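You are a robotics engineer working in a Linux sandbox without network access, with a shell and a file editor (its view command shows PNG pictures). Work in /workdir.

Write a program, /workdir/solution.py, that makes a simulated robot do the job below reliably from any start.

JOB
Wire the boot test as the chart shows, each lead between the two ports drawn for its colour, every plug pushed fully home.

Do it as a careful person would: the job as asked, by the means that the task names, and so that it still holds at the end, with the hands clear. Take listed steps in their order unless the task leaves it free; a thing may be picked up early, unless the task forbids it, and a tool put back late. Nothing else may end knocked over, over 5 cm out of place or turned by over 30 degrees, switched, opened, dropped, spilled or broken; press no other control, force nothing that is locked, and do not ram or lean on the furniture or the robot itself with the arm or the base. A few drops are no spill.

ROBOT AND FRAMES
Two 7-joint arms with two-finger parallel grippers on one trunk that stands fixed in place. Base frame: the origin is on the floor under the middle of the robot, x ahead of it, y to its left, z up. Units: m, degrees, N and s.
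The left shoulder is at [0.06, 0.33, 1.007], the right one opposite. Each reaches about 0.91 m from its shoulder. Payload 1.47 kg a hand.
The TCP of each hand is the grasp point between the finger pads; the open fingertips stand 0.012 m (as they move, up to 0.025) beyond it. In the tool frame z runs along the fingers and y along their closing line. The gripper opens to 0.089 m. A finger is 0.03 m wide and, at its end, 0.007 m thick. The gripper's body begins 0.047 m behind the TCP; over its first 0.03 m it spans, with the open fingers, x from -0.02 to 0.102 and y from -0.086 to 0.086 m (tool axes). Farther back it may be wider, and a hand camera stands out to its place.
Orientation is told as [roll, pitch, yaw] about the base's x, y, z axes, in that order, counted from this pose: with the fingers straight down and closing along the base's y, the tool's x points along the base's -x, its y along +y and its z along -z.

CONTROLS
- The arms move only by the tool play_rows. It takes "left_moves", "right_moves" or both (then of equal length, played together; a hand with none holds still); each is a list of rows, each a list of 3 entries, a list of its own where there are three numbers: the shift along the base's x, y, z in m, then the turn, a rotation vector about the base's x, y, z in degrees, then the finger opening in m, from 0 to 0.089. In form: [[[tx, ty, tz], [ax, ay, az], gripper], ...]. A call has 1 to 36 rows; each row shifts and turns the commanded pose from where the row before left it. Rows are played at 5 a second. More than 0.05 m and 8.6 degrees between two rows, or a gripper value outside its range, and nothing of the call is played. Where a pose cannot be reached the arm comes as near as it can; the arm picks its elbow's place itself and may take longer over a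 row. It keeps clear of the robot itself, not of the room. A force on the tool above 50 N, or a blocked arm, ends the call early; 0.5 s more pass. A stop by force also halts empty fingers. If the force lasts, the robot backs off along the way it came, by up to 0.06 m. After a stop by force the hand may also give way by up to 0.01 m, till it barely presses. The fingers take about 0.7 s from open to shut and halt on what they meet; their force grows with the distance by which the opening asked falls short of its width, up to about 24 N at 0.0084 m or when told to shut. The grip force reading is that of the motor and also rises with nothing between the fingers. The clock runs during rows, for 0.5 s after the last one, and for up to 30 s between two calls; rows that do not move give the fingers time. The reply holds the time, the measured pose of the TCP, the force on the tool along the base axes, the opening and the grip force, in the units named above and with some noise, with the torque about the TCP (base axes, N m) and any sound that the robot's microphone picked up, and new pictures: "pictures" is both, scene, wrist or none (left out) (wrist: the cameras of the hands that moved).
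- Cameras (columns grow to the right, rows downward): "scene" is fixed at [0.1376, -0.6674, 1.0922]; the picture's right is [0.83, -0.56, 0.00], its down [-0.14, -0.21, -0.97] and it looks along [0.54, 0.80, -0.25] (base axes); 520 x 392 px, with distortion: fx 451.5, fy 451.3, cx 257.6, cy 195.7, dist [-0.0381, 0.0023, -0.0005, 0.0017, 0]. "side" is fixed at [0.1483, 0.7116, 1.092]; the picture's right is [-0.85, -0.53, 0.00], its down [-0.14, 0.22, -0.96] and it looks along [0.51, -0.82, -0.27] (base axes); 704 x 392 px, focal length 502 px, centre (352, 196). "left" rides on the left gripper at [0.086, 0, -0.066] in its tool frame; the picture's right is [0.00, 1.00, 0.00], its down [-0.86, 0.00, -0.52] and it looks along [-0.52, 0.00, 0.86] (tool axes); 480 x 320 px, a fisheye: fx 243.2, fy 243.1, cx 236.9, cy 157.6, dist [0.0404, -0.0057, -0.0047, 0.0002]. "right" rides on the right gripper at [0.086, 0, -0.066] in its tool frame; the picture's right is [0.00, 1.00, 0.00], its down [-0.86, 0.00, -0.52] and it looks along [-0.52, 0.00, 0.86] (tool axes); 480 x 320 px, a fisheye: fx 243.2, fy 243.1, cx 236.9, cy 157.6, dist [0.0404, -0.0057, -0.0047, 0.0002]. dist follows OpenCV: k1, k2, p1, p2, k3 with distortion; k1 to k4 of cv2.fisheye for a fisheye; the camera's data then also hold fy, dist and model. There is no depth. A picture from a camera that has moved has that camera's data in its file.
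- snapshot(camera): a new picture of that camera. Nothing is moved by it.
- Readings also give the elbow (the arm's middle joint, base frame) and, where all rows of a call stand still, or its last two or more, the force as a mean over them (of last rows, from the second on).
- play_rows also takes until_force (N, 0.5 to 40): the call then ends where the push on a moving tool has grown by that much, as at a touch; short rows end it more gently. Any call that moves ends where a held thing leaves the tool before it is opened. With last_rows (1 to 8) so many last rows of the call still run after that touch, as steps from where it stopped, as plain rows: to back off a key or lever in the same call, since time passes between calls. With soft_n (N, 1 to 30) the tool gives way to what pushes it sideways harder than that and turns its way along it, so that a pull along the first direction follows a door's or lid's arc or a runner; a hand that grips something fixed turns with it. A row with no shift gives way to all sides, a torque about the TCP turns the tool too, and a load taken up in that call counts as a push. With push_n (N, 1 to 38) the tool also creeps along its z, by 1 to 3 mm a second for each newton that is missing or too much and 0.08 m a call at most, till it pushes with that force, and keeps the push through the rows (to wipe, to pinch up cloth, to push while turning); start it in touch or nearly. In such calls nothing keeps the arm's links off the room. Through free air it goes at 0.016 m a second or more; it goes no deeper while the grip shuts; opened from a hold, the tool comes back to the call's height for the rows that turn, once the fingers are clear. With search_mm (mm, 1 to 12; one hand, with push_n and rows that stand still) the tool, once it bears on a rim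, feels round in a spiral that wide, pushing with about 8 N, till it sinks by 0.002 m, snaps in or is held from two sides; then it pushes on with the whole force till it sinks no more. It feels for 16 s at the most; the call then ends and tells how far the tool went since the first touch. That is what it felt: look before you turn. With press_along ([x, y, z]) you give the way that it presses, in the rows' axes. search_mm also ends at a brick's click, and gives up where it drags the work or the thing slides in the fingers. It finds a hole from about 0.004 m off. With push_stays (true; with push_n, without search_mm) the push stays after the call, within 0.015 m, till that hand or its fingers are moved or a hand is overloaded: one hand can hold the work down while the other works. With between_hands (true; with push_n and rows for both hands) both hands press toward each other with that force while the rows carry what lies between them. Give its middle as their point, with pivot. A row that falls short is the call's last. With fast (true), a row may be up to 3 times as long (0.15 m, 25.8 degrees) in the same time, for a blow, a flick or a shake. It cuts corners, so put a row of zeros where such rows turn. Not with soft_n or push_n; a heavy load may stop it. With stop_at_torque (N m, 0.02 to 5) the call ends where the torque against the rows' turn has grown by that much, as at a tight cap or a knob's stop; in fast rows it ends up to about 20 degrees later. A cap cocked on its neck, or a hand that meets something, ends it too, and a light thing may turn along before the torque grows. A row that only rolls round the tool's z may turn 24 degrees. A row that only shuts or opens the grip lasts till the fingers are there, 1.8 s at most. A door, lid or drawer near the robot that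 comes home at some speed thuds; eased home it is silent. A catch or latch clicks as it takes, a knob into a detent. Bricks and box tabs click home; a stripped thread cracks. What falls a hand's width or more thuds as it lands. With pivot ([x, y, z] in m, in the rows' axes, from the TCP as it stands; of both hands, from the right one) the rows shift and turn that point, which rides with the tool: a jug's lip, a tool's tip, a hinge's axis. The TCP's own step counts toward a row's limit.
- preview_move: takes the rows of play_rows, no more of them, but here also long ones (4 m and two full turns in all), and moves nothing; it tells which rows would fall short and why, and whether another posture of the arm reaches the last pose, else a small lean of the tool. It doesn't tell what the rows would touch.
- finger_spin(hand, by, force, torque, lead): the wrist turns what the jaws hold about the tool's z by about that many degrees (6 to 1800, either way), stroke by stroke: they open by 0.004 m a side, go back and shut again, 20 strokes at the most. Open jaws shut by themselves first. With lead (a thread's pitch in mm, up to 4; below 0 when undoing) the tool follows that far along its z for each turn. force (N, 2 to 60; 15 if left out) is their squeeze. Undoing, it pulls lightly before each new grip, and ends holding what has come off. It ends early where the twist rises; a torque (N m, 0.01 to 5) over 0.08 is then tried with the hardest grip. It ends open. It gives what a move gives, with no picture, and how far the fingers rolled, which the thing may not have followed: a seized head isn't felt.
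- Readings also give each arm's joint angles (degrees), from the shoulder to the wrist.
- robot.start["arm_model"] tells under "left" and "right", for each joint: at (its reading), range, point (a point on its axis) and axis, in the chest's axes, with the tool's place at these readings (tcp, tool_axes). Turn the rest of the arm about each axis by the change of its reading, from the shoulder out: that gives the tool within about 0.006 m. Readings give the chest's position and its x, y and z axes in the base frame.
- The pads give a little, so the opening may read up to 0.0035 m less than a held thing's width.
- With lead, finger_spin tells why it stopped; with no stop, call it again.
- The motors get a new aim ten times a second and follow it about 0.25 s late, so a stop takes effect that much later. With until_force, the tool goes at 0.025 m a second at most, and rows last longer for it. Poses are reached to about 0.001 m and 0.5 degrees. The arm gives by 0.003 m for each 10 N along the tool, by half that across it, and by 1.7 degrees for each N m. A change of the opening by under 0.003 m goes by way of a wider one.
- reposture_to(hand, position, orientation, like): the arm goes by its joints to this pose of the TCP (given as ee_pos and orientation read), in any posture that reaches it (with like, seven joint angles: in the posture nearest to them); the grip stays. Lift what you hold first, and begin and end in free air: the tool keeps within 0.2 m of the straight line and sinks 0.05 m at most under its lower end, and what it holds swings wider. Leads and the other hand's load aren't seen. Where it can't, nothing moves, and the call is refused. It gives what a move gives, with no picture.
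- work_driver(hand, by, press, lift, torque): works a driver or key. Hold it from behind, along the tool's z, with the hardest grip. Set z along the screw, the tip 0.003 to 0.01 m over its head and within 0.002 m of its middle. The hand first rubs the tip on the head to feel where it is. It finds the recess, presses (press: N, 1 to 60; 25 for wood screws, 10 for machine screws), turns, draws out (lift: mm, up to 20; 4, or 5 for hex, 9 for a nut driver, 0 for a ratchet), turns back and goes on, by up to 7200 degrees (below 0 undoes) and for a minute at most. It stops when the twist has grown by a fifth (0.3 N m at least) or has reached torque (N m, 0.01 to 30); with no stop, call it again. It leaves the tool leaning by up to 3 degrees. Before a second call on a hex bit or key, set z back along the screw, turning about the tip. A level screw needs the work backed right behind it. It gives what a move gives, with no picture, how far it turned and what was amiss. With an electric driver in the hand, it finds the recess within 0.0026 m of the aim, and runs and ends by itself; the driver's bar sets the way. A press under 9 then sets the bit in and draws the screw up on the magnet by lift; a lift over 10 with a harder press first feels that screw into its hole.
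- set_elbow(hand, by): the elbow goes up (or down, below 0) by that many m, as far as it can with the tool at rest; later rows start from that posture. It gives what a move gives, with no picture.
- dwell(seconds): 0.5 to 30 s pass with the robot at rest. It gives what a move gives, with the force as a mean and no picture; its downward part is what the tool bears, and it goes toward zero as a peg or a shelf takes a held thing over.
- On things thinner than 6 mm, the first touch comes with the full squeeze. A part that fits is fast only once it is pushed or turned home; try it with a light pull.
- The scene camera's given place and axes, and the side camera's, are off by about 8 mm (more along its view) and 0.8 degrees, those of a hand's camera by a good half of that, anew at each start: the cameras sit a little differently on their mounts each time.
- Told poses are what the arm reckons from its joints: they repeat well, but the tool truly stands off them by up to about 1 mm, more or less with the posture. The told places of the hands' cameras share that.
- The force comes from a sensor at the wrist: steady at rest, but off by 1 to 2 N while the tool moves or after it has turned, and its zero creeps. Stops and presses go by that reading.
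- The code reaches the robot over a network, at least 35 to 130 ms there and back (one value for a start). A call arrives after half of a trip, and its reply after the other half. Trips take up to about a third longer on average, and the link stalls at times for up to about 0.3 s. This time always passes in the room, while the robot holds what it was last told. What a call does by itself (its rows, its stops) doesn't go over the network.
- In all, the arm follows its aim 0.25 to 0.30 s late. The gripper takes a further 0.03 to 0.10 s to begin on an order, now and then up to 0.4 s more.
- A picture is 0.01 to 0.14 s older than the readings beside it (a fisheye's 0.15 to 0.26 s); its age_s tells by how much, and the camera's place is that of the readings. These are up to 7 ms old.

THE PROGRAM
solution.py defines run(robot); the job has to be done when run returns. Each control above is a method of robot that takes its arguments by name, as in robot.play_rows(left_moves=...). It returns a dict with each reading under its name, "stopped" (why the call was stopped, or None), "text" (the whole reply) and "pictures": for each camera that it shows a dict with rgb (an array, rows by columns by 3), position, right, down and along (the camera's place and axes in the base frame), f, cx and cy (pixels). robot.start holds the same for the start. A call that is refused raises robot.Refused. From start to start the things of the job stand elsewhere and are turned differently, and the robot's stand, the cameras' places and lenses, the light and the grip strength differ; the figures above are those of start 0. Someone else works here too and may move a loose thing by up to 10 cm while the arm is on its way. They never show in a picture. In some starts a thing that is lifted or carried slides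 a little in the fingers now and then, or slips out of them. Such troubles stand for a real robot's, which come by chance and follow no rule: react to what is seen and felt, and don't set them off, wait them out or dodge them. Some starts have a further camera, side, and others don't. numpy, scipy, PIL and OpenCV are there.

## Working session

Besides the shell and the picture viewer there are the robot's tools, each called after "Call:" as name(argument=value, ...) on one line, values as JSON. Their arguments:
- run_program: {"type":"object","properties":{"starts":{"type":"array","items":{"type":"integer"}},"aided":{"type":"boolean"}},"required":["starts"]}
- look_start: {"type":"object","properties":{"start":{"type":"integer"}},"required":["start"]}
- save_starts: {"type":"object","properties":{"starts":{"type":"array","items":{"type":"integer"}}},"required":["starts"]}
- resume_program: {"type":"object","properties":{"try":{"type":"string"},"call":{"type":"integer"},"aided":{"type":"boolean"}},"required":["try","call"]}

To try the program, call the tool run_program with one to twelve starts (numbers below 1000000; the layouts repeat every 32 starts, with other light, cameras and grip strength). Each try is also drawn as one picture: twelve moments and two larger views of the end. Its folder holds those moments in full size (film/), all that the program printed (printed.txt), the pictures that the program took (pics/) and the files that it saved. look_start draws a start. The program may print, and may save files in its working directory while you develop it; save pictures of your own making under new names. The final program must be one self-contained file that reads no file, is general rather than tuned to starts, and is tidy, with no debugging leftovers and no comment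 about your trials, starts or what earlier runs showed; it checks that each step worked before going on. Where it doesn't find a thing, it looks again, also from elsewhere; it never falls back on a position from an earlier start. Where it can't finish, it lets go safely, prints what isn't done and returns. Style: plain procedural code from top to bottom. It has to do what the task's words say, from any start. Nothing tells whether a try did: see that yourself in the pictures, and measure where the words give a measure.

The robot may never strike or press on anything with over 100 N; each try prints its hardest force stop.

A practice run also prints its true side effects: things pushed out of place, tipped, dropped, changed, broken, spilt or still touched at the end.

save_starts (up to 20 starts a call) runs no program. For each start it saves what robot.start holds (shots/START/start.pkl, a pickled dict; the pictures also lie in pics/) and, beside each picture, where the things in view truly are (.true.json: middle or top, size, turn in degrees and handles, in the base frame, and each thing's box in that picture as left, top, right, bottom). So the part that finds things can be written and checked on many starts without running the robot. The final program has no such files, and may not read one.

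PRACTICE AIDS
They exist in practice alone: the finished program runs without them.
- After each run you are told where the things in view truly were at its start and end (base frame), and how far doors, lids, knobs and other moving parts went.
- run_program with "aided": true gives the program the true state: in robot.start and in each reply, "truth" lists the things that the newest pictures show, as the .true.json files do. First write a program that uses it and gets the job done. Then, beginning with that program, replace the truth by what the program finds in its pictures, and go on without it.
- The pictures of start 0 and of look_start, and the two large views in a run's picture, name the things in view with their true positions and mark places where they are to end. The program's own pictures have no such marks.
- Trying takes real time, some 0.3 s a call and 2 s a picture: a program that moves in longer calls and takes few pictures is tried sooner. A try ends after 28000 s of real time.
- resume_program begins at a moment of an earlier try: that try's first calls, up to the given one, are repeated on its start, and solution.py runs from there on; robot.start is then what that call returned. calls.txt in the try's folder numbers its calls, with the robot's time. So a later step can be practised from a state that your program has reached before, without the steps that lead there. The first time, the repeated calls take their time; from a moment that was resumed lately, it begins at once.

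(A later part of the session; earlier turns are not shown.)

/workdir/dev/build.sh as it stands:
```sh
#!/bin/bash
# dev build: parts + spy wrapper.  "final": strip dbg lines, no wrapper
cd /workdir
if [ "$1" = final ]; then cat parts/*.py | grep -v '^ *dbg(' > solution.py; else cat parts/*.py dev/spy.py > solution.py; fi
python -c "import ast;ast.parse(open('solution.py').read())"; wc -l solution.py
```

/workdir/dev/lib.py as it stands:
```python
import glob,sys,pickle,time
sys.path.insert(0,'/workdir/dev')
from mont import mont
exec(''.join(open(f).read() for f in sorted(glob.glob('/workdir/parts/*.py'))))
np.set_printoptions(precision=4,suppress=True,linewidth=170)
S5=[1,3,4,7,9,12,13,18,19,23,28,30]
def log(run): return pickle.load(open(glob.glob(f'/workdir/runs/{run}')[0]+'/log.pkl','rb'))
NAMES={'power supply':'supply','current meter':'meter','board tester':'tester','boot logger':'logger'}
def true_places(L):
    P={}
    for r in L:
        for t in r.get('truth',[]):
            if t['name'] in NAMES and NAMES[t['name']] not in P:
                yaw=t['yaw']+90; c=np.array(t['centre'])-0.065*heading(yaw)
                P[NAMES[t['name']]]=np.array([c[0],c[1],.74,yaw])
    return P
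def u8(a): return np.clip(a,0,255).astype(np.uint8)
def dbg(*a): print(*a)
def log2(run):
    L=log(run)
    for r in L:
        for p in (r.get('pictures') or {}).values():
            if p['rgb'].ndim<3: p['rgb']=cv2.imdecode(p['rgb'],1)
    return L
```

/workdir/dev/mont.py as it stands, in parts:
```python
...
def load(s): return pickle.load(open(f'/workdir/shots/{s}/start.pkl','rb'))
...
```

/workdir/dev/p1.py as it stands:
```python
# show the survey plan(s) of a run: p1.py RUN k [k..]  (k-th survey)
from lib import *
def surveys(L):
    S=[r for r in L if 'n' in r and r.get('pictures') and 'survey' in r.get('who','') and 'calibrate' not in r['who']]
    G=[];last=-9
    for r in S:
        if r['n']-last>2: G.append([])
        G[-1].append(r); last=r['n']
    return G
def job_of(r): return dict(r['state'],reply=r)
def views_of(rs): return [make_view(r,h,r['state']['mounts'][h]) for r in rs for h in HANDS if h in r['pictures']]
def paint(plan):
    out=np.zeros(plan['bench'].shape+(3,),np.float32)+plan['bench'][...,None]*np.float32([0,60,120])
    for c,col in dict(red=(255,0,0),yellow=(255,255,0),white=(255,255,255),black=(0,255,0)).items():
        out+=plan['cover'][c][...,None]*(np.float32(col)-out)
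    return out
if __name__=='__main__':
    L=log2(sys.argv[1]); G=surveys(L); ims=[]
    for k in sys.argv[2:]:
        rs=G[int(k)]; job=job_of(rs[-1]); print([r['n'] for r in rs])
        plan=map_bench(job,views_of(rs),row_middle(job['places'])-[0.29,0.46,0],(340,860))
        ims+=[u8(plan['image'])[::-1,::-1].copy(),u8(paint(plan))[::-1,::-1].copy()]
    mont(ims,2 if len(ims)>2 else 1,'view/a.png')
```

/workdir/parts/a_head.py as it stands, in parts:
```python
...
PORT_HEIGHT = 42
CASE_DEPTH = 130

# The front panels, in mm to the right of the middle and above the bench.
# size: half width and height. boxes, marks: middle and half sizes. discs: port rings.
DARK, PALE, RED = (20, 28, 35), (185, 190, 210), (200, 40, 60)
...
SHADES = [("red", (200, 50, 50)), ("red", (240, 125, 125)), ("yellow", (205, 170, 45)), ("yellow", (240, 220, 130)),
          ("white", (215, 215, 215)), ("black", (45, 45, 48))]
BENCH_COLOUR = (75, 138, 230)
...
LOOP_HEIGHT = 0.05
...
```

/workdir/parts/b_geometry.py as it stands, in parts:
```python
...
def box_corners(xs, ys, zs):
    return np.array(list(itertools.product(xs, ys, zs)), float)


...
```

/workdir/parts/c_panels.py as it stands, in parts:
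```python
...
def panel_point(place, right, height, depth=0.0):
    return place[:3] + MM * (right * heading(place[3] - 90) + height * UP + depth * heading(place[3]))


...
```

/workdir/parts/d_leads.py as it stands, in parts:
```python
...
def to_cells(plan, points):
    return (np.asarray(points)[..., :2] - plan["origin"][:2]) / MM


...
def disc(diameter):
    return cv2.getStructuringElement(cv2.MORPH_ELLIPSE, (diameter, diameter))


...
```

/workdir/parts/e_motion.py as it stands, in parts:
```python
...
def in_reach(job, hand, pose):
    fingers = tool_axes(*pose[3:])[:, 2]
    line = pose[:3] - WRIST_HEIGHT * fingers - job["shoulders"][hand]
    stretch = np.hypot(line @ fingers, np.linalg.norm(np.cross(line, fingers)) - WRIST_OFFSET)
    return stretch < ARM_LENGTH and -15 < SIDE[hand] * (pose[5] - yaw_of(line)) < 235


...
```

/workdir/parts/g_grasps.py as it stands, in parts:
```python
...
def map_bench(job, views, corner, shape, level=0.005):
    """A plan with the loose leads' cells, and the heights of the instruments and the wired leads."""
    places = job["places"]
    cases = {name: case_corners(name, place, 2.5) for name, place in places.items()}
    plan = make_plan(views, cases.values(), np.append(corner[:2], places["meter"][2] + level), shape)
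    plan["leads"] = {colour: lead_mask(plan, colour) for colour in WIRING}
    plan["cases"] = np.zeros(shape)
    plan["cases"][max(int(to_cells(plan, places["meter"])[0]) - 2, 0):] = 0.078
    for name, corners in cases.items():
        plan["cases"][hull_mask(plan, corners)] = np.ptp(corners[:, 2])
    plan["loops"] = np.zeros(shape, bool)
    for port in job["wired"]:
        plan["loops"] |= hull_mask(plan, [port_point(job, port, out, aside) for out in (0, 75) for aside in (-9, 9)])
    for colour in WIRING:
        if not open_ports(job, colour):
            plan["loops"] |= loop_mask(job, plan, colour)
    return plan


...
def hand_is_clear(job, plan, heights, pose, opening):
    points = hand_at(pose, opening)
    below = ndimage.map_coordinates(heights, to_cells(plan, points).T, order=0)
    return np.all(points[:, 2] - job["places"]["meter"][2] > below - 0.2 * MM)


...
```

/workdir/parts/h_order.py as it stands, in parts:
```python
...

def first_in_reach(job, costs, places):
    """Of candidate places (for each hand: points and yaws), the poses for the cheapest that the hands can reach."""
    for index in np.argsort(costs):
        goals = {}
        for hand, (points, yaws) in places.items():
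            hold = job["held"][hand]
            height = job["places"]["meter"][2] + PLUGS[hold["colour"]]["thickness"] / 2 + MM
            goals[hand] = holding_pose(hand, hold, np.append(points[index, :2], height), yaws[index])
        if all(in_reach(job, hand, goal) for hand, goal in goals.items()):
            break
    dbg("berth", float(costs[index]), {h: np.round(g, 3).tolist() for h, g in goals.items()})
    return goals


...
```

View /workdir/view/a.png

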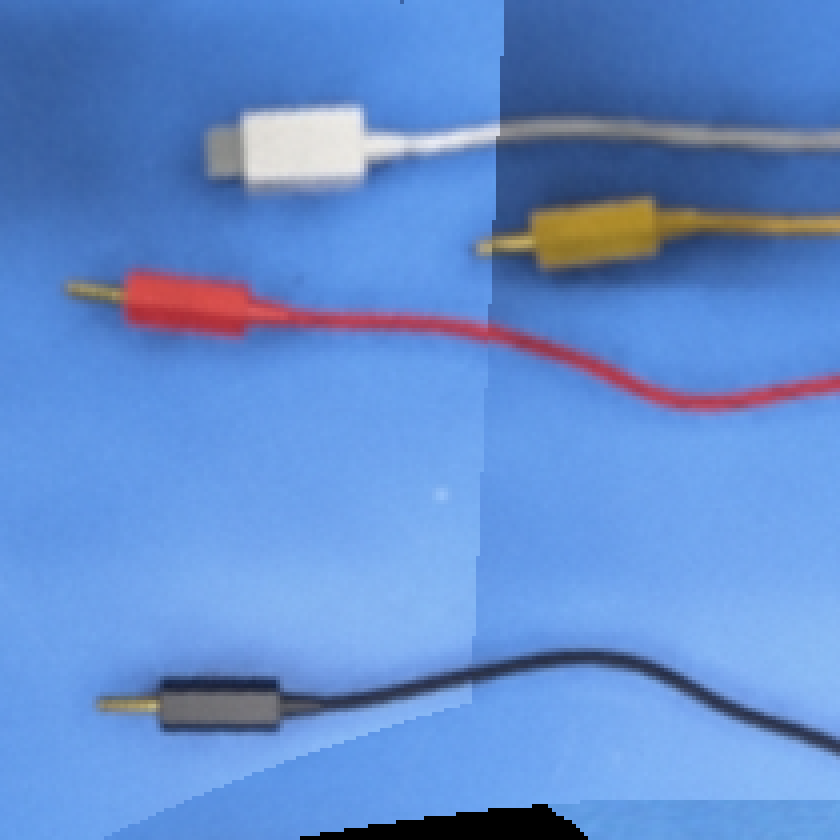

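```bash
cd /workdir && cat > /tmp/t.py <<'EOF'
import json,glob,numpy as np
for s in range(0,32):
    T={}
    for f in glob.glob(f'shots/{s}/pics/*.true.json'):
        d=json.load(open(f))
        for t in (d if isinstance(d,list) else d.get('things',d.get('truth'))):
            T.setdefault(t['name'],{})[tuple(t.get('centre',t.get('top')))]=t
    m=list(T['current meter'].values())[0]; face=m['centre'][0]-.065; y0=m['centre'][1]
    if s==0: print({k:len(v) for k,v in T.items()}); print(T['address label'])
    o=[]
    l=list(T.get('address label',{}).values())
    for c in ('red','yellow','white','black'):
        ps=sorted(T[c+' plug'].values(),key=lambda t:-t['centre'][1])
        o.append(c[0]+' '+' '.join('%d,%d,%d'%((face-t['centre'][0])*1000,(t['centre'][1]-y0)*1000,(t['yaw']+90+180)%360-180) for t in ps))
    print(s,'%.2f %.3f'%(face,y0),l and ('L%d,%d'%((face-l[0]['centre'][0])*1000,(l[0]['centre'][1]-y0)*1000)),' | '.join(o))
EOF
python /tmp/t.py
```

```text
{'red lead': 1, 'red plug': 2, 'yellow lead': 1, 'yellow plug': 2, 'white lead': 1, 'white plug': 2, 'black lead': 1, 'black plug': 2, 'power supply': 1, 'current meter': 1, 'address label': 1, 'brown mailer left inner wall': 1}
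{(0.73, -0.335, 0.815): {'name': 'address label', 'centre': [0.73, -0.335, 0.815], 'size': [0.052, 0.074, 0.0], 'yaw': -90.0, 'tilt': 0, 'foot_top_z': [0.815, 0.816], 'box': [2, 206, 28, 230]}}
0 0.70 0.112 L-30,-447 r 62,137,92 49,-195,-88 | y 87,-27,99 38,-356,-81 | w 92,78,85 118,-246,-95 | b 208,169,91 202,-322,-89
1 0.60 0.012 L-29,-447 r 33,155,84 67,-175,-96 | y 108,-59,82 157,-386,-92 | w 169,-37,99 94,-352,-80 | b 153,148,82 220,-340,-98
2 0.70 0.112 L-30,-447 r 88,145,101 25,-181,-79 | y 88,35,93 72,-295,-87 | w 150,-39,88 160,-364,-92 | b 157,81,94 124,-409,-86Traceback (most recent call last):
  File "/tmp/t.py", line 8, in <module>
    m=list(T['current meter'].values())[0]; face=m['centre'][0]-.065; y0=m['centre'][1]
           ~^^^^^^^^^^^^^^^^^
KeyError: 'current meter'
```

```bash
cd /workdir && sed -i "s/    m=list(T\['current meter'\].values())\[0\]; face=m\['centre'\]\[0\]-.065; y0=m\['centre'\]\[1\]/    m=list((T.get('current meter') or T['board tester']).values())[0]; face=m['centre'][0]-.065; y0=m['centre'][1]+(0 if 'current meter' in T else .153)/; s/T\[c+' plug'\]/T.get(c+' plug',{})/" /tmp/t.py && python /tmp/t.py | tail -n +3; cp /tmp/t.py dev/layouts.py
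```

```text
0 0.70 0.112 L-30,-447 r 62,137,92 49,-195,-88 | y 87,-27,99 38,-356,-81 | w 92,78,85 118,-246,-95 | b 208,169,91 202,-322,-89
1 0.60 0.012 L-29,-447 r 33,155,84 67,-175,-96 | y 108,-59,82 157,-386,-92 | w 169,-37,99 94,-352,-80 | b 153,148,82 220,-340,-98
2 0.70 0.112 L-30,-447 r 88,145,101 25,-181,-79 | y 88,35,93 72,-295,-87 | w 150,-39,88 160,-364,-92 | b 157,81,94 124,-409,-86Traceback (most recent call last):
  File "/tmp/t.py", line 8, in <module>
    m=list((T.get('current meter') or T['board tester']).values())[0]; face=m['centre'][0]-.065; y0=m['centre'][1]+(0 if 'current meter' in T else .153)
                                      ~^^^^^^^^^^^^^^^^
KeyError: 'board tester'
```

```bash
cd /workdir && python - <<'EOF'
s=open('/tmp/t.py').read()
s=s.replace("    m=list((T.get","    if 'current meter' not in T and 'board tester' not in T: T['current meter']={0:dict(centre=[[t for t in T.get('address label',{(.73,-.335,0):0})][0][0]+.035,[t for t in T.get('address label',{(.73,-.335,0):0})][0][1]+.447])}\n    m=list((T.get")
open('dev/layouts.py','w').write(s)
EOF
python dev/layouts.py | tail -n +3
```

```text
0 0.70 0.112 L-30,-447 r 62,137,92 49,-195,-88 | y 87,-27,99 38,-356,-81 | w 92,78,85 118,-246,-95 | b 208,169,91 202,-322,-89
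1 0.60 0.012 L-29,-447 r 33,155,84 67,-175,-96 | y 108,-59,82 157,-386,-92 | w 169,-37,99 94,-352,-80 | b 153,148,82 220,-340,-98
2 0.70 0.112 L-30,-447 r 88,145,101 25,-181,-79 | y 88,35,93 72,-295,-87 | w 150,-39,88 160,-364,-92 | b 157,81,94 124,-409,-86
3 0.70 0.162 L-30,-447 r 43,69,75 165,-237,-111 | y 81,109,88 86,-221,-93 | w 122,24,85 149,-299,-96 | b 206,80,98 138,-406,-82
4 0.65 -0.038 [] r 127,131,107 28,-185,-73 | y 76,34,94 53,-296,-85 | w 159,-4,90 162,-329,-90 | b 224,63,94 186,-427,-86
5 0.65 0.012 L-29,-447 r 24,132,84 57,-197,-96 | y 73,89,87 113,-234,-114 | w 127,-89,108 23,-397,-71 | b 223,74,96 175,-415,-84
6 0.65 0.062 L-30,-447 r 115,120,83 156,-209,-97 | y 100,18,97 61,-311,-75 | w 77,88,93 49,-235,-80 | b 216,111,90 218,-380,-90
7 0.70 -0.038 [] r 107,152,102 38,-172,-78 | y 163,-74,103 85,-397,-76 | w 135,3,94 168,-316,-105 | b 68,155,76 189,-322,-104
8 0.65 0.012 L-30,-447 r 48,114,92 38,-218,-88 | y 100,91,93 82,-240,-87 | w 138,-109,110 25,-414,-70 | b 226,52,93 203,-440,-87
9 0.65 -0.038 L-29,-447 r 115,143,96 28,-175,-66 | y 87,13,92 39,-314,-80 | w 167,-51,102 98,-369,-78 | b 133,79,100 46,-404,-80
10 0.65 0.062 L-30,-447 r 53,121,88 63,-211,-92 | y 92,-48,92 81,-380,-88 | w 151,108,89 155,-217,-91 | b 110,103,82 175,-384,-98
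11 0.65 0.062 L-30,-447 r 76,177,98 27,-151,-82 | y 74,-46,94 50,-377,-86 | w 123,11,84 159,-311,-96 | b 199,67,91 192,-425,-89
12 0.70 0.062 L-30,-447 r 66,155,91 26,-173,-75 | y 24,2,89 31,-330,-91 | w 92,60,98 50,-262,-79 | b 115,127,88 136,-364,-92
13 0.60 0.112 L-29,-447 r 83,169,91 131,-154,-116 | y 26,42,79 89,-284,-102 | w 111,-46,90 104,-373,-89 | b 67,104,78 177,-375,-103
14 0.70 0.112 L-30,-447 r 55,169,90 55,-162,-90 | y 142,102,99 89,-225,-81 | w 168,-44,87 186,-370,-93 | b 194,70,97 138,-419,-83
15 0.70 0.112 L-30,-447 r 81,185,93 61,-146,-87 | y 83,23,91 80,-308,-89 | w 166,-12,94 141,-337,-86 | b 173,167,84 220,-323,-96
16 0.65 0.062 L-30,-447 r 60,139,90 60,-193,-90 | y 99,44,95 67,-286,-85 | w 153,-16,95 125,-340,-85 | b 114,176,83 175,-312,-97
17 0.65 0.162 L-30,-446 r 69,164,93 51,-167,-85 | y 163,-52,98 108,-379,-88 | w 80,48,86 156,-264,-109 | b 145,86,105 15,-392,-73
18 0.70 -0.038 [] r 31,124,86 56,-207,-94 | y 107,-58,88 139,-388,-95 | w 139,130,102 137,-188,-106 | b 96,170,82 172,-313,-99
19 0.65 0.062 L-30,-447 r 129,137,86 33,-172,-67 | y 51,40,67 36,-271,-64 | w 124,-18,96 92,-341,-84 | b 168,73,92 151,-418,-88
20 0.70 0.112 L-30,-447 r 153,111,103 51,-204,-75 | y 81,130,87 115,-197,-86 | w 162,-63,97 124,-387,-83 | b 193,94,92 178,-397,-88
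21 0.65 0.112 L-30,-447 r 135,96,93 41,-218,-62 | y 68,118,83 100,-212,-96 | w 169,-76,94 146,-399,-86 | b 193,92,90 191,-398,-90
22 0.65 0.112 L-30,-447 r 36,141,90 38,-191,-90 | y 74,36,91 68,-296,-89 | w 115,106,90 116,-218,-90 | b 183,52,99 109,-436,-81
23 0.65 0.162 L-30,-446 r 48,186,93 30,-145,-87 | y 17,17,73 81,-308,-99 | w 121,-66,88 130,-391,-92 | b 85,143,78 186,-337,-102
24 0.60 -0.038 [] r 52,109,93 33,-221,-87 | y 82,-3,88 93,-334,-92 | w 97,61,78 166,-256,-102 | b 209,158,92 196,-333,-88
25 0.70 0.112 [] r 131,27,93 112,-304,-86 | y 148,-56,96 115,-388,-84 | w 179,-115,88 189,-441,-92 | b 267,-51,98 197,-538,-82
26 0.70 0.162 L-30,-446 r 63,126,74 158,-190,-101 | y 28,21,85 58,-308,-95 | w 99,-106,80 122,-429,-90 | b 120,141,78 217,-340,-102
27 0.60 0.162 L-29,-446 r 74,138,97 36,-190,-83 | y 75,2,92 64,-330,-88 | w 176,-33,96 129,-355,-77 | b 96,64,81 166,-419,-96
28 0.60 0.112 [] r 28,153,88 41,-179,-92 | y 121,115,95 87,-215,-88 | w 154,-4,92 133,-327,-80 | b 76,47,86 170,-417,-99
29 0.60 0.012 L-29,-447 r 74,174,98 28,-155,-82 | y 125,84,92 114,-247,-88 | w 176,-55,95 149,-379,-85 | b 70,58,86 100,-432,-94
30 0.70 0.012 [] r 80,135,84 113,-195,-96 | y 23,128,89 27,-203,-91 | w 142,72,88 153,-253,-92 | b 160,176,103 47,-303,-77
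31 0.60 0.112 [] r 97,139,87 113,-192,-93 | y 79,21,95 51,-310,-85 | w 142,44,92 129,-280,-88 | b 197,30,100 116,-454,-80
```

```bash
cd /workdir && python - <<'EOF'
import re
def sub(f,a,b):
    s=open(f).read(); assert s.count(a)==1,(f,a,s.count(a)); open(f,'w').write(s.replace(a,b))
sub('parts/a_head.py','("black", (45, 45, 48))]','("black", (45, 45, 48)), ("black", (90, 90, 95))]')
sub('parts/g_grasps.py','''    plan["cases"][max(int(to_cells(plan, places["meter"])[0]) - 2, 0):] = 0.078
''','''    plan["cases"][max(int(to_cells(plan, places["meter"])[0]) - 2, 0):] = 0.078
    cases["feeder"] = np.array([panel_point(places["meter"], *corner) for corner in box_corners(*LABEL_FEEDER)])
''')
sub('parts/a_head.py','''CASE_DEPTH = 130
''','''CASE_DEPTH = 130
# The room kept round the label feeder at the row's end, in mm from the meter: right, up, in.
LABEL_FEEDER = ((405, 490), (0, 90), (-14, 130))
''')
s=open('parts/h_order.py').read()
s=s.replace('first_in_reach(job, costs','first_in_reach(job, plan, costs')
s=s.replace('''        if all(in_reach(job, hand, goal) for hand, goal in goals.items()):
''','''        if all(in_reach(job, hand, goal) and hand_is_clear(job, plan, heights, goal, 0.03)
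               for hand, goal in goals.items()):
''')
s=s.replace('''    for index in np.argsort(costs):
''','''    heights = cv2.dilate(np.maximum(plan["cases"], LOOP_HEIGHT * plan["loops"]), disc(11))
    for index in np.argsort(costs):
''')
open('parts/h_order.py','w').write(s)
EOF
dev/build.sh
```

```text
1159 solution.py
```

Call:
run_program(starts=[0,1,2,3,4,5,6,7,8,9,10,11], aided=true)

```text
start 0: the program ran to its end; ended at 401 s after 176 calls; force stops 0; side effects: none; picture: runs/010_start0/film.png
truly, at the start (base frame, m): red lead middle [0.643, 0.083, 0.742]; red plug middle [0.637, 0.249, 0.746], turned 2.0 degrees; red plug middle [0.65, -0.083, 0.746], turned -178.0 degrees; yellow lead middle [0.637, -0.08, 0.742]; yellow plug middle [0.612, 0.084, 0.746], turned 9.0 degrees; yellow plug middle [0.661, -0.244, 0.746], turned -171.0 degrees; white lead middle [0.595, 0.028, 0.742]; white plug middle [0.607, 0.19, 0.744], turned -5.0 degrees; white plug middle [0.582, -0.134, 0.744], turned 175.0 degrees; black lead middle [0.494, 0.036, 0.742]; black plug middle [0.491, 0.282, 0.746], turned 1.0 degrees; black plug middle [0.497, -0.21, 0.746], turned -179.0 degrees; power supply middle [0.747, 0.252, 0.795], turned -90.0 degrees; current meter middle [0.765, 0.112, 0.788], turned -90.0 degrees; address label middle [0.73, -0.335, 0.815], turned -90.0 degrees; brown mailer left inner wall middle [0.597, -0.427, 0.741], turned to -0.0 degrees (shut 90.0, open 0.0)
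truly, at the end (base frame, m): red lead middle [0.586, 0.184, 0.769]; red plug middle [0.675, 0.224, 0.782], turned -90.0 degrees; red plug middle [0.685, 0.138, 0.782], turned -91.0 degrees; yellow lead middle [0.598, 0.041, 0.763]; yellow plug middle [0.685, 0.081, 0.782], turned -90.0 degrees; yellow plug middle [0.694, 0.013, 0.782], turned -90.0 degrees; white lead middle [0.596, -0.133, 0.771]; white plug middle [0.689, -0.095, 0.782], turned -91.0 degrees; white plug middle [0.684, -0.18, 0.782], turned -93.0 degrees; black lead middle [0.581, 0.114, 0.76]; black plug middle [0.675, 0.28, 0.782], turned -90.0 degrees; black plug middle [0.693, -0.04, 0.782], turned -91.0 degrees; address label middle [0.73, -0.335, 0.815], turned -90.0 degrees; power supply middle [0.747, 0.252, 0.795], turned -90.0 degrees; boot logger middle [0.76, -0.184, 0.788], turned -93.0 degrees; current meter middle [0.757, 0.109, 0.788], turned -90.0 degrees
truly, parts that move: brown mailer left inner wall turns from 90 (shut) to 0 (open) degrees: -0 at the start, -0 to -0 on the way, -0 at the end; brown mailer left wall top turns from 90 (shut) to 0 (open) degrees: -0 at the start, -0 to -0 on the way, -0 at the end; brown mailer left front ear turns from 90 (shut) to 0 (open) degrees: -0 at the start, -0 to -0 on the way, -0 at the end; brown mailer left outer wall turns from 90 (shut) to 0 (open) degrees: -0 at the start, -0 to -0 on the way, -0 at the end
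All eight plugs are home.

start 1: the program ran to its end; ended at 357 s after 166 calls; force stops 0; side effects: none; picture: runs/010_start1/film.png
truly, at the start (base frame, m): red lead middle [0.55, 0.002, 0.742]; red plug middle [0.567, 0.167, 0.746], turned -6.0 degrees; red plug middle [0.533, -0.163, 0.746], turned 174.0 degrees; yellow lead middle [0.463, -0.21, 0.744]; yellow plug middle [0.492, -0.047, 0.746], turned -8.0 degrees; yellow plug middle [0.443, -0.374, 0.746], turned 178.0 degrees; white lead middle [0.467, -0.183, 0.742]; white plug middle [0.431, -0.025, 0.744], turned 9.0 degrees; white plug middle [0.506, -0.34, 0.744], turned -170.0 degrees; black lead middle [0.414, -0.084, 0.742]; black plug middle [0.447, 0.16, 0.746], turned -8.0 degrees; black plug middle [0.38, -0.328, 0.746], turned 172.0 degrees; power supply middle [0.665, 0.145, 0.795], turned -90.0 degrees; boot logger middle [0.665, -0.281, 0.788], turned -90.0 degrees; address label middle [0.63, -0.435, 0.815], turned -90.0 degrees; current meter middle [0.665, 0.012, 0.788], turned -90.0 degrees
truly, at the end (base frame, m): red lead middle [0.499, 0.083, 0.77]; red plug middle [0.593, 0.117, 0.782], turned -90.0 degrees; red plug middle [0.593, 0.04, 0.782], turned -90.0 degrees; yellow lead middle [0.499, -0.057, 0.769]; yellow plug middle [0.593, -0.016, 0.782], turned -90.0 degrees; yellow plug middle [0.593, -0.087, 0.782], turned -90.0 degrees; white lead middle [0.499, -0.237, 0.771]; white plug middle [0.59, -0.195, 0.782], turned -90.0 degrees; white plug middle [0.589, -0.281, 0.782], turned -90.0 degrees; black lead middle [0.488, 0.013, 0.759]; black plug middle [0.593, 0.173, 0.782], turned -90.0 degrees; black plug middle [0.593, -0.141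, 0.782], turned -91.0 degrees; address label middle [0.63, -0.435, 0.815], turned -90.0 degrees; boot logger middle [0.665, -0.281, 0.788], turned -90.0 degrees; current meter middle [0.665, 0.012, 0.788], turned -90.0 degrees; power supply middle [0.665, 0.145, 0.795], turned -90.0 degrees
truly, parts that move: brown mailer left inner wall turns from 90 (shut) to 0 (open) degrees: -0 at the start, -0 to -0 on the way, -0 at the end; brown mailer left wall top turns from 90 (shut) to 0 (open) degrees: -0 at the start, -0 to -0 on the way, -0 at the end; brown mailer left outer wall turns from 90 (shut) to 0 (open) degrees: -0 at the start, -0 to -0 on the way, -0 at the end
All eight plugs are home.

start 2: the program ran to its end; ended at 401 s after 193 calls; force stops 0; side effects: none; picture: runs/010_start2/film.png
truly, at the start (base frame, m): red lead middle [0.643, 0.094, 0.742]; red plug middle [0.611, 0.257, 0.746], turned 11.0 degrees; red plug middle [0.674, -0.069, 0.746], turned -169.0 degrees; yellow lead middle [0.619, -0.017, 0.742]; yellow plug middle [0.611, 0.148, 0.746], turned 3.0 degrees; yellow plug middle [0.627, -0.183, 0.746], turned -177.0 degrees; white lead middle [0.544, -0.089, 0.742]; white plug middle [0.549, 0.073, 0.744], turned -2.0 degrees; white plug middle [0.539, -0.252, 0.744], turned 178.0 degrees; black lead middle [0.542, -0.052, 0.743]; black plug middle [0.542, 0.193, 0.746], turned 4.0 degrees; black plug middle [0.576, -0.297, 0.746], turned -176.0 degrees; power supply middle [0.75, 0.255, 0.795], turned -86.0 degrees; address label middle [0.73, -0.335, 0.815], turned -90.0 degrees; current meter middle [0.765, 0.112, 0.788], turned -90.0 degrees; brown mailer left inner wall middle [0.597, -0.427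, 0.741], turned to -0.0 degrees (shut 90.0, open 0.0)
truly, at the end (base frame, m): red lead middle [0.592, 0.178, 0.77]; red plug middle [0.68, 0.221, 0.782], turned -86.0 degrees; red plug middle [0.693, 0.14, 0.782], turned -90.0 degrees; yellow lead middle [0.6, 0.044, 0.77]; yellow plug middle [0.694, 0.084, 0.782], turned -90.0 degrees; yellow plug middle [0.693, 0.013, 0.782], turned -90.0 degrees; white lead middle [0.599, -0.137, 0.772]; white plug middle [0.689, -0.095, 0.782], turned -90.0 degrees; white plug middle [0.689, -0.181, 0.782], turned -90.0 degrees; black lead middle [0.58, 0.113, 0.758]; black plug middle [0.676, 0.277, 0.782], turned -85.0 degrees; black plug middle [0.693, -0.041, 0.782], turned -90.0 degrees; address label middle [0.73, -0.335, 0.815], turned -90.0 degrees; power supply middle [0.75, 0.255, 0.795], turned -86.0 degrees; boot logger middle [0.765, -0.181, 0.788], turned -90.0 degrees; current meter middle [0.766, 0.112, 0.788], turned -90.0 degrees
truly, parts that move: brown mailer left inner wall turns from 90 (shut) to 0 (open) degrees: -0 at the start, -0 to -0 on the way, -0 at the end; brown mailer left wall top turns from 90 (shut) to 0 (open) degrees: -0 at the start, -0 to -0 on the way, -0 at the end
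All eight plugs are home.

start 3: the program ran to its end; ended at 345 s after 163 calls; force stops 0; side effects: none; picture: runs/010_start3/film.png
truly, at the start (base frame, m): red lead middle [0.599, 0.077, 0.742]; red plug middle [0.656, 0.232, 0.746], turned -15.0 degrees; red plug middle [0.534, -0.075, 0.746], turned 159.0 degrees; yellow lead middle [0.617, 0.107, 0.744]; yellow plug middle [0.618, 0.272, 0.746], turned -2.0 degrees; yellow plug middle [0.613, -0.059, 0.746], turned 177.0 degrees; white lead middle [0.565, 0.025, 0.744]; white plug middle [0.578, 0.187, 0.744], turned -5.0 degrees; white plug middle [0.55, -0.137, 0.744], turned 174.0 degrees; black lead middle [0.517, -0.001, 0.742]; black plug middle [0.493, 0.243, 0.746], turned 8.0 degrees; black plug middle [0.561, -0.244, 0.746], turned -172.0 degrees; boot logger middle [0.727, -0.145, 0.788], turned -100.0 degrees; address label middle [0.73, -0.285, 0.815], turned -90.0 degrees; brown mailer left inner wall middle [0.597, -0.377, 0.741], turned to -0.0 degrees (shut 90.0, open 0.0); brown mailer left wall top middle [0.597, -0.409, 0.741], turned to -0.0 degrees (shut 90.0, open 0.0)
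truly, at the end (base frame, m): red lead middle [0.6, 0.235, 0.77]; red plug middle [0.693, 0.267, 0.782], turned -90.0 degrees; red plug middle [0.693, 0.19, 0.782], turned -90.0 degrees; yellow lead middle [0.599, 0.094, 0.77]; yellow plug middle [0.693, 0.134, 0.782], turned -90.0 degrees; yellow plug middle [0.693, 0.063, 0.782], turned -90.0 degrees; white lead middle [0.584, -0.072, 0.771]; white plug middle [0.69, -0.045, 0.782], turned -90.0 degrees; white plug middle [0.655, -0.131, 0.782], turned -101.0 degrees; black lead middle [0.588, 0.161, 0.758]; black plug middle [0.693, 0.323, 0.782], turned -90.0 degrees; black plug middle [0.693, 0.009, 0.782], turned -90.0 degrees; boot logger middle [0.729, -0.145, 0.788], turned -101.0 degrees; address label middle [0.73, -0.285, 0.815], turned -90.0 degrees; current meter middle [0.765, 0.162, 0.788], turned -90.0 degrees; power supply middle [0.765, 0.295, 0.795], turned -90.0 degrees
truly, parts that move: brown mailer left inner wall turns from 90 (shut) to 0 (open) degrees: -0 at the start, -0 to -0 on the way, -0 at the end; brown mailer left wall top turns from 90 (shut) to 0 (open) degrees: -0 at the start, -0 to -0 on the way, -0 at the end; brown mailer left front ear turns from 90 (shut) to 0 (open) degrees: -0 at the start, -0 to -0 on the way, -0 at the end; brown mailer left outer wall turns from 90 (shut) to 0 (open) degrees: -0 at the start, -0 to -0 on the way, -0 at the end
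All eight plugs are home.

start 4: the program ran to its end; ended at 519 s after 234 calls; force stops 0; side effects: none; picture: runs/010_start4/film.png
truly, at the start (base frame, m): red lead middle [0.571, -0.065, 0.742]; red plug middle [0.522, 0.093, 0.746], turned 17.0 degrees; red plug middle [0.621, -0.223, 0.746], turned -163.0 degrees; yellow lead middle [0.583, -0.168, 0.744]; yellow plug middle [0.573, -0.003, 0.746], turned 4.0 degrees; yellow plug middle [0.596, -0.334, 0.746], turned -175.0 degrees; white lead middle [0.489, -0.204, 0.742]; white plug middle [0.49, -0.042, 0.744], turned 0.0 degrees; white plug middle [0.487, -0.367, 0.744], turned 180.0 degrees; black lead middle [0.444, -0.22, 0.742]; black plug middle [0.425, 0.025, 0.746], turned 4.0 degrees; black plug middle [0.463, -0.465, 0.746], turned -176.0 degrees; power supply middle [0.697, 0.1, 0.795], turned -87.0 degrees; current meter middle [0.715, -0.038, 0.788], turned -90.0 degrees; back rest middle [0.675, 0.325, 0.79], turned -90.0 degrees; back rest middle [0.723, 0.325, 0.79], turned -90.0 degrees
truly, at the end (base frame, m): red lead middle [0.54, 0.024, 0.77]; red plug middle [0.627, 0.068, 0.782], turned -87.0 degrees; red plug middle [0.642, -0.01, 0.782], turned -89.0 degrees; yellow lead middle [0.549, -0.108, 0.77]; yellow plug middle [0.643, -0.066, 0.782], turned -90.0 degrees; yellow plug middle [0.643, -0.138, 0.782], turned -90.0 degrees; white lead middle [0.55, -0.289, 0.769]; white plug middle [0.64, -0.245, 0.782], turned -91.0 degrees; white plug middle [0.639, -0.331, 0.782], turned -90.0 degrees; black lead middle [0.529, -0.041, 0.759]; black plug middle [0.623, 0.123, 0.782], turned -87.0 degrees; black plug middle [0.643, -0.192, 0.782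], turned -90.0 degrees; address label middle [0.68, -0.485, 0.815], turned -90.0 degrees; power supply middle [0.697, 0.1, 0.795], turned -87.0 degrees; boot logger middle [0.715, -0.331, 0.788], turned -90.0 degrees; current meter middle [0.715, -0.038, 0.788], turned -90.0 degrees
truly, parts that move: brown mailer left inner wall turns from 90 (shut) to 0 (open) degrees: -0 at the start, -0 to -0 on the way, -0 at the end; brown mailer left wall top turns from 90 (shut) to 0 (open) degrees: -0 at the start, -0 to -0 on the way, -0 at the end; brown mailer left outer wall turns from 90 (shut) to 0 (open) degrees: -0 at the start, -0 to -0 on the way, -0 at the end; brown mailer left front ear turns from 90 (shut) to 0 (open) degrees: -0 at the start, -0 to -0 on the way, -0 at the end
All eight plugs are home.

start 5: the program ran to its end; ended at 413 s after 182 calls; force stops 0; side effects: none; picture: runs/010_start5/film.png
truly, at the start (base frame, m): red lead middle [0.61, -0.02, 0.742]; red plug middle [0.626, 0.145, 0.746], turned -6.0 degrees; red plug middle [0.593, -0.185, 0.746], turned 174.0 degrees; yellow lead middle [0.573, -0.063, 0.743]; yellow plug middle [0.577, 0.102, 0.746], turned -3.0 degrees; yellow plug middle [0.537, -0.222, 0.746], turned 156.0 degrees; white lead middle [0.575, -0.231, 0.742]; white plug middle [0.523, -0.077, 0.744], turned 18.0 degrees; white plug middle [0.627, -0.385, 0.744], turned -161.0 degrees; black lead middle [0.451, -0.157, 0.742]; black plug middle [0.427, 0.087, 0.746], turned 6.0 degrees; black plug middle [0.475, -0.403, 0.746], turned -174.0 degrees; address label middle [0.68, -0.435, 0.815], turned -90.0 degrees; boot logger middle [0.715, -0.281, 0.788], turned -90.0 degrees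; brown mailer left inner wall middle [0.547, -0.527, 0.741], turned to -0.0 degrees (shut 90.0, open 0.0); brown mailer left wall top middle [0.547, -0.559, 0.741], turned to -0.0 degrees (shut 90.0, open 0.0)
truly, at the end (base frame, m): red lead middle [0.549, 0.081, 0.77]; red plug middle [0.643, 0.117, 0.782], turned -90.0 degrees; red plug middle [0.643, 0.04, 0.782], turned -90.0 degrees; yellow lead middle [0.549, -0.057, 0.77]; yellow plug middle [0.643, -0.016, 0.782], turned -90.0 degrees; yellow plug middle [0.643, -0.087, 0.782], turned -90.0 degrees; white lead middle [0.549, -0.237, 0.771]; white plug middle [0.64, -0.195, 0.782], turned -90.0 degrees; white plug middle [0.639, -0.281, 0.782], turned -90.0 degrees; black lead middle [0.538, 0.013, 0.759]; black plug middle [0.643, 0.173, 0.782], turned -90.0 degrees; black plug middle [0.643, -0.141, 0.782], turned -90.0 degrees; address label middle [0.68, -0.435, 0.815], turned -90.0 degrees; boot logger middle [0.715, -0.281, 0.788], turned -90.0 degrees; current meter middle [0.715, 0.012, 0.788], turned -90.0 degrees; power supply middle [0.715, 0.145, 0.795], turned -90.0 degrees
truly, parts that move: brown mailer left inner wall turns from 90 (shut) to 0 (open) degrees: -0 at the start, -0 to -0 on the way, -0 at the end; brown mailer left wall top turns from 90 (shut) to 0 (open) degrees: -0 at the start, -0 to -0 on the way, -0 at the end; brown mailer left front ear turns from 90 (shut) to 0 (open) degrees: -0 at the start, -0 to -0 on the way, -0 at the end; brown mailer left outer wall turns from 90 (shut) to 0 (open) degrees: -0 at the start, -0 to -0 on the way, -0 at the end
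All eight plugs are home.

start 6: the program ran to its end; ended at 841 s after 327 calls; force stops 0; side effects: none; picture: runs/010_start6/film.png
truly, at the start (base frame, m): red lead middle [0.513, 0.018, 0.742]; red plug middle [0.534, 0.182, 0.746], turned -7.0 degrees; red plug middle [0.493, -0.147, 0.746], turned 173.0 degrees; yellow lead middle [0.565, -0.085, 0.742]; yellow plug middle [0.549, 0.08, 0.746], turned 7.0 degrees; yellow plug middle [0.588, -0.249, 0.746], turned -165.0 degrees; white lead middle [0.582, -0.012, 0.742]; white plug middle [0.572, 0.15, 0.744], turned 3.0 degrees; white plug middle [0.6, -0.173, 0.744], turned -170.0 degrees; black lead middle [0.432, -0.071, 0.742]; black plug middle [0.433, 0.174, 0.746], turned 0.0 degrees; black plug middle [0.431, -0.318, 0.746], turned 180.0 degrees; boot logger middle [0.708, -0.239, 0.788], turned -89.0 degrees; address label middle [0.68, -0.385, 0.815], turned -90.0 degrees; board tester middle [0.715, -0.091, 0.782], turned -90.0 degrees; brown mailer left inner wall middle [0.547, -0.477, 0.741], turned to -0.0 degrees (shut 90.0, open 0.0)
truly, at the end (base frame, m): red lead middle [0.549, 0.132, 0.77]; red plug middle [0.643, 0.167, 0.782], turned -90.0 degrees; red plug middle [0.643, 0.09, 0.782], turned -90.0 degrees; yellow lead middle [0.55, -0.007, 0.769]; yellow plug middle [0.643, 0.034, 0.782], turned -90.0 degrees; yellow plug middle [0.644, -0.037, 0.782], turned -90.0 degrees; white lead middle [0.513, -0.112, 0.748]; white plug middle [0.64, -0.145, 0.782], turned -90.0 degrees; white plug middle [0.482, -0.158, 0.747], turned -118.0 degrees; black lead middle [0.432, -0.071, 0.742]; black plug middle [0.433, 0.174, 0.746], turned 0.0 degrees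; black plug middle [0.431, -0.318, 0.746], turned 180.0 degrees; boot logger middle [0.656, -0.283, 0.788], turned -61.0 degrees; address label middle [0.68, -0.385, 0.815], turned -90.0 degrees; current meter middle [0.715, 0.062, 0.788], turned -90.0 degrees; power supply middle [0.715, 0.195, 0.795], turned -90.0 degrees
truly, parts that move: brown mailer left inner wall turns from 90 (shut) to 0 (open) degrees: -0 at the start, -0 to -0 on the way, -0 at the end; brown mailer left wall top turns from 90 (shut) to 0 (open) degrees: -0 at the start, -0 to -0 on the way, -0 at the end; brown mailer left outer wall turns from 90 (shut) to 0 (open) degrees: -0 at the start, -0 to -0 on the way, -0 at the end; brown mailer left front ear turns from 90 (shut) to 0 (open) degrees: -0 at the start, -0 to -0 on the way, -0 at the end
Not done: no plug is home in supply -, tester -, logger DATA.

start 7: the program ran to its end; ended at 886 s after 407 calls; force stops 0; side effects: none; picture: runs/010_start7/film.png
truly, at the start (base frame, m): red lead middle [0.626, -0.048, 0.742]; red plug middle [0.592, 0.114, 0.746], turned 12.0 degrees; red plug middle [0.661, -0.21, 0.746], turned -168.0 degrees; yellow lead middle [0.575, -0.273, 0.742]; yellow plug middle [0.536, -0.112, 0.746], turned 13.0 degrees; yellow plug middle [0.614, -0.435, 0.746], turned -166.0 degrees; white lead middle [0.561, -0.195, 0.744]; white plug middle [0.565, -0.034, 0.744], turned 4.0 degrees; white plug middle [0.531, -0.354, 0.744], turned 165.0 degrees; black lead middle [0.546, -0.114, 0.744]; black plug middle [0.631, 0.117, 0.746], turned -14.0 degrees; black plug middle [0.51, -0.36, 0.746], turned 166.0 degrees; power supply middle [0.765, 0.095, 0.795], turned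 -90.0 degrees; current meter middle [0.765, -0.038, 0.788], turned -90.0 degrees; back rest middle [0.725, 0.325, 0.79], turned -90.0 degrees; board tester middle [0.765, -0.191, 0.782], turned -90.0 degrees
truly, at the end (base frame, m): red lead middle [0.599, 0.029, 0.77]; red plug middle [0.693, 0.067, 0.782], turned -90.0 degrees; red plug middle [0.692, -0.013, 0.782], turned -89.0 degrees; yellow lead middle [0.599, -0.111, 0.769]; yellow plug middle [0.693, -0.069, 0.782], turned -90.0 degrees; yellow plug middle [0.694, -0.136, 0.782], turned -90.0 degrees; white lead middle [0.553, -0.208, 0.742]; white plug middle [0.497, -0.055, 0.744], turned 18.0 degrees; white plug middle [0.609, -0.36, 0.744], turned -160.0 degrees; black lead middle [0.472, -0.118, 0.743]; black plug middle [0.512, 0.124, 0.746], turned -3.0 degrees; black plug middle [0.477, -0.367, 0.746], turned 176.0 degrees; address label middle [0.73, -0.485, 0.815], turned -90.0 degrees; boot logger middle [0.765, -0.331, 0.788], turned -90.0 degrees; current meter middle [0.765, -0.04, 0.788], turned -89.0 degrees; power supply middle [0.765, 0.095, 0.795], turned -90.0 degrees
truly, parts that move: brown mailer left inner wall turns from 90 (shut) to 0 (open) degrees: -0 at the start, -0 to -0 on the way, -0 at the end
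Not done: no plug is home in supply -, tester -, tester DATA, logger DATA.

start 8: the program ran to its end; ended at 376 s after 177 calls; force stops 0; side effects: none; picture: runs/010_start8/film.png
truly, at the start (base frame, m): red lead middle [0.606, -0.04, 0.742]; red plug middle [0.601, 0.126, 0.746], turned 2.0 degrees; red plug middle [0.611, -0.206, 0.746], turned -178.0 degrees; yellow lead middle [0.558, -0.062, 0.742]; yellow plug middle [0.549, 0.103, 0.746], turned 3.0 degrees; yellow plug middle [0.567, -0.228, 0.746], turned -177.0 degrees; white lead middle [0.567, -0.249, 0.742]; white plug middle [0.511, -0.097, 0.744], turned 20.0 degrees; white plug middle [0.624, -0.402, 0.744], turned -160.0 degrees; black lead middle [0.434, -0.182, 0.742]; black plug middle [0.423, 0.064, 0.746], turned 3.0 degrees; black plug middle [0.446, -0.428, 0.746], turned -177.0 degrees; power supply middle [0.715, 0.145, 0.795], turned -90.0 degrees; boot logger middle [0.71, -0.289, 0.788], turned -96.0 degrees; address label middle [0.68, -0.435, 0.815], turned -90.0 degrees; current meter middle [0.715, 0.012, 0.788], turned -90.0 degrees
truly, at the end (base frame, m): red lead middle [0.549, 0.082, 0.77]; red plug middle [0.643, 0.117, 0.782], turned -90.0 degrees; red plug middle [0.643, 0.04, 0.782], turned -90.0 degrees; yellow lead middle [0.549, -0.057, 0.77]; yellow plug middle [0.643, -0.016, 0.782], turned -90.0 degrees; yellow plug middle [0.643, -0.087, 0.782], turned -90.0 degrees; white lead middle [0.547, -0.231, 0.771]; white plug middle [0.639, -0.195, 0.782], turned -90.0 degrees; white plug middle [0.635, -0.282, 0.782], turned -96.0 degrees; black lead middle [0.539, 0.012, 0.759]; black plug middle [0.643, 0.173, 0.782], turned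 -90.0 degrees; black plug middle [0.643, -0.141, 0.782], turned -90.0 degrees; address label middle [0.68, -0.435, 0.815], turned -90.0 degrees; boot logger middle [0.71, -0.289, 0.788], turned -96.0 degrees; current meter middle [0.715, 0.012, 0.788], turned -90.0 degrees; power supply middle [0.715, 0.145, 0.795], turned -90.0 degrees
truly, parts that move: brown mailer left inner wall turns from 90 (shut) to 0 (open) degrees: -0 at the start, -0 to -0 on the way, -0 at the end; brown mailer left wall top turns from 90 (shut) to 0 (open) degrees: -0 at the start, -0 to -0 on the way, -0 at the end; brown mailer left outer wall turns from 90 (shut) to 0 (open) degrees: -0 at the start, -0 to -0 on the way, -0 at the end; brown mailer left front ear turns from 90 (shut) to 0 (open) degrees: -0 at the start, -0 to -0 on the way, -0 at the end
All eight plugs are home.

start 9: the program ran to its end; ended at 432 s after 196 calls; force stops 0; side effects: none; picture: runs/010_start9/film.png
truly, at the start (base frame, m): red lead middle [0.564, -0.057, 0.745]; red plug middle [0.535, 0.106, 0.746], turned 6.0 degrees; red plug middle [0.622, -0.213, 0.746], turned -156.0 degrees; yellow lead middle [0.582, -0.188, 0.743]; yellow plug middle [0.563, -0.024, 0.746], turned 2.0 degrees; yellow plug middle [0.611, -0.352, 0.746], turned -170.0 degrees; white lead middle [0.517, -0.248, 0.742]; white plug middle [0.483, -0.089, 0.744], turned 12.0 degrees; white plug middle [0.552, -0.407, 0.744], turned -168.0 degrees; black lead middle [0.55, -0.201, 0.742]; black plug middle [0.517, 0.042, 0.746], turned 10.0 degrees; black plug middle [0.604, -0.442, 0.746], turned -170.0 degrees; address label middle [0.68, -0.485, 0.815], turned -90.0 degrees; boot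 logger middle [0.707, -0.339, 0.788], turned -91.0 degrees; power supply middle [0.715, 0.095, 0.795], turned -90.0 degrees; brown mailer left inner wall middle [0.547, -0.577, 0.741], turned to -0.0 degrees (shut 90.0, open 0.0)
truly, at the end (base frame, m): red lead middle [0.549, 0.03, 0.769]; red plug middle [0.643, 0.067, 0.782], turned -90.0 degrees; red plug middle [0.643, -0.01, 0.782], turned -90.0 degrees; yellow lead middle [0.549, -0.107, 0.77]; yellow plug middle [0.642, -0.066, 0.782], turned -90.0 degrees; yellow plug middle [0.643, -0.137, 0.782], turned -90.0 degrees; white lead middle [0.5, -0.294, 0.756]; white plug middle [0.495, -0.175, 0.744], turned -41.0 degrees; white plug middle [0.631, -0.337, 0.782], turned -91.0 degrees; black lead middle [0.538, -0.038, 0.759]; black plug middle [0.643, 0.123, 0.782], turned -90.0 degrees; black plug middle [0.643, -0.191, 0.782], turned -90.0 degrees; boot logger middle [0.707, -0.339, 0.788], turned -91.0 degrees; address label middle [0.68, -0.485, 0.815], turned -90.0 degrees; current meter middle [0.715, -0.038, 0.788], turned -90.0 degrees; power supply middle [0.715, 0.095, 0.795], turned -90.0 degrees
truly, parts that move: brown mailer left inner wall turns from 90 (shut) to 0 (open) degrees: -0 at the start, -0 to -0 on the way, -0 at the end; brown mailer left wall top turns from 90 (shut) to 0 (open) degrees: -0 at the start, -0 to -0 on the way, -0 at the end; brown mailer left front ear turns from 90 (shut) to 0 (open) degrees: -0 at the start, -0 to -0 on the way, -0 at the end; brown mailer left outer wall turns from 90 (shut) to 0 (open) degrees: -0 at the start, -0 to -0 on the way, -0 at the end
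Not done: no plug is home in tester DATA.

start 10: the program ran to its end; ended at 400 s after 185 calls; force stops 0; side effects: none; picture: runs/010_start10/film.png
truly, at the start (base frame, m): red lead middle [0.591, 0.017, 0.742]; red plug middle [0.596, 0.183, 0.746], turned -2.0 degrees; red plug middle [0.586, -0.149, 0.746], turned 178.0 degrees; yellow lead middle [0.563, -0.152, 0.742]; yellow plug middle [0.557, 0.014, 0.746], turned 2.0 degrees; yellow plug middle [0.568, -0.318, 0.746], turned -178.0 degrees; white lead middle [0.496, 0.008, 0.742]; white plug middle [0.498, 0.17, 0.744], turned -1.0 degrees; white plug middle [0.494, -0.155, 0.744], turned 179.0 degrees; black lead middle [0.492, -0.076, 0.743]; black plug middle [0.539, 0.165, 0.746], turned -8.0 degrees; black plug middle [0.474, -0.322, 0.746], turned 172.0 degrees; boot logger middle [0.693, -0.236, 0.788], turned -89.0 degrees; board tester middle [0.715, -0.091, 0.782], turned -90.0 degrees; address label middle [0.68, -0.385, 0.815], turned -90.0 degrees; brown mailer left inner wall middle [0.547, -0.477, 0.741], turned to -0.0 degrees (shut 90.0, open 0.0)
truly, at the end (base frame, m): red lead middle [0.549, 0.132, 0.77]; red plug middle [0.643, 0.167, 0.782], turned -90.0 degrees; red plug middle [0.643, 0.09, 0.782], turned -90.0 degrees; yellow lead middle [0.549, -0.007, 0.77]; yellow plug middle [0.643, 0.034, 0.782], turned -90.0 degrees; yellow plug middle [0.643, -0.037, 0.782], turned -90.0 degrees; white lead middle [0.54, -0.186, 0.772]; white plug middle [0.64, -0.145, 0.782], turned -90.0 degrees; white plug middle [0.618, -0.237, 0.782], turned -89.0 degrees; black lead middle [0.537, 0.062, 0.759]; black plug middle [0.643, 0.223, 0.782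], turned -90.0 degrees; black plug middle [0.643, -0.091, 0.782], turned -90.0 degrees; boot logger middle [0.693, -0.236, 0.788], turned -89.0 degrees; address label middle [0.68, -0.385, 0.815], turned -90.0 degrees; current meter middle [0.715, 0.062, 0.788], turned -90.0 degrees; power supply middle [0.715, 0.195, 0.795], turned -90.0 degrees
truly, parts that move: brown mailer left inner wall turns from 90 (shut) to 0 (open) degrees: -0 at the start, -0 to -0 on the way, -0 at the end; brown mailer left wall top turns from 90 (shut) to 0 (open) degrees: -0 at the start, -0 to -0 on the way, -0 at the end; brown mailer left front ear turns from 90 (shut) to 0 (open) degrees: -0 at the start, -0 to -0 on the way, -0 at the end; brown mailer left outer wall turns from 90 (shut) to 0 (open) degrees: -0 at the start, -0 to -0 on the way, -0 at the end
All eight plugs are home.

start 11: the program ran to its end; ended at 269 s after 128 calls; force stops 0; side effects: none; picture: runs/010_start11/film.png
truly, at the start (base frame, m): red lead middle [0.598, 0.075, 0.742]; red plug middle [0.573, 0.239, 0.746], turned 8.0 degrees; red plug middle [0.622, -0.089, 0.746], turned -172.0 degrees; yellow lead middle [0.587, -0.149, 0.742]; yellow plug middle [0.575, 0.016, 0.746], turned 4.0 degrees; yellow plug middle [0.599, -0.315, 0.746], turned -176.0 degrees; white lead middle [0.508, -0.088, 0.742]; white plug middle [0.526, 0.074, 0.744], turned -6.0 degrees; white plug middle [0.49, -0.249, 0.744], turned 174.0 degrees; black lead middle [0.453, -0.116, 0.742]; black plug middle [0.45, 0.129, 0.746], turned 1.0 degrees; black plug middle [0.457, -0.363, 0.746], turned -179.0 degrees; boot logger middle [0.713, -0.237, 0.788], turned -93.0 degrees;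 address label middle [0.68, -0.385, 0.815], turned -90.0 degrees; board tester middle [0.715, -0.091, 0.782], turned -90.0 degrees; power supply middle [0.715, 0.195, 0.795], turned -90.0 degrees
truly, at the end (base frame, m): red lead middle [0.549, 0.131, 0.77]; red plug middle [0.642, 0.167, 0.782], turned -90.0 degrees; red plug middle [0.643, 0.09, 0.782], turned -90.0 degrees; yellow lead middle [0.549, -0.008, 0.769]; yellow plug middle [0.643, 0.034, 0.782], turned -90.0 degrees; yellow plug middle [0.643, -0.038, 0.782], turned -90.0 degrees; white lead middle [0.548, -0.186, 0.772]; white plug middle [0.64, -0.146, 0.782], turned -90.0 degrees; white plug middle [0.637, -0.233, 0.782], turned -93.0 degrees; black lead middle [0.539, 0.063, 0.758]; black plug middle [0.643, 0.223, 0.782], turned -90.0 degrees; black plug middle [0.643, -0.092, 0.782], turned -91.0 degrees; address label middle [0.68, -0.385, 0.815], turned -90.0 degrees; boot logger middle [0.713, -0.237, 0.788], turned -93.0 degrees; current meter middle [0.715, 0.062, 0.788], turned -90.0 degrees; power supply middle [0.715, 0.195, 0.795], turned -90.0 degrees
truly, parts that move: brown mailer left inner wall turns from 90 (shut) to 0 (open) degrees: -0 at the start, -0 to -0 on the way, -0 at the end; brown mailer left wall top turns from 90 (shut) to 0 (open) degrees: -0 at the start, -0 to -0 on the way, -0 at the end; brown mailer left front ear turns from 90 (shut) to 0 (open) degrees: -0 at the start, -0 to -0 on the way, -0 at the end; brown mailer left outer wall turns from 90 (shut) to 0 (open) degrees: -0 at the start, -0 to -0 on the way, -0 at the end
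All eight plugs are home.
```

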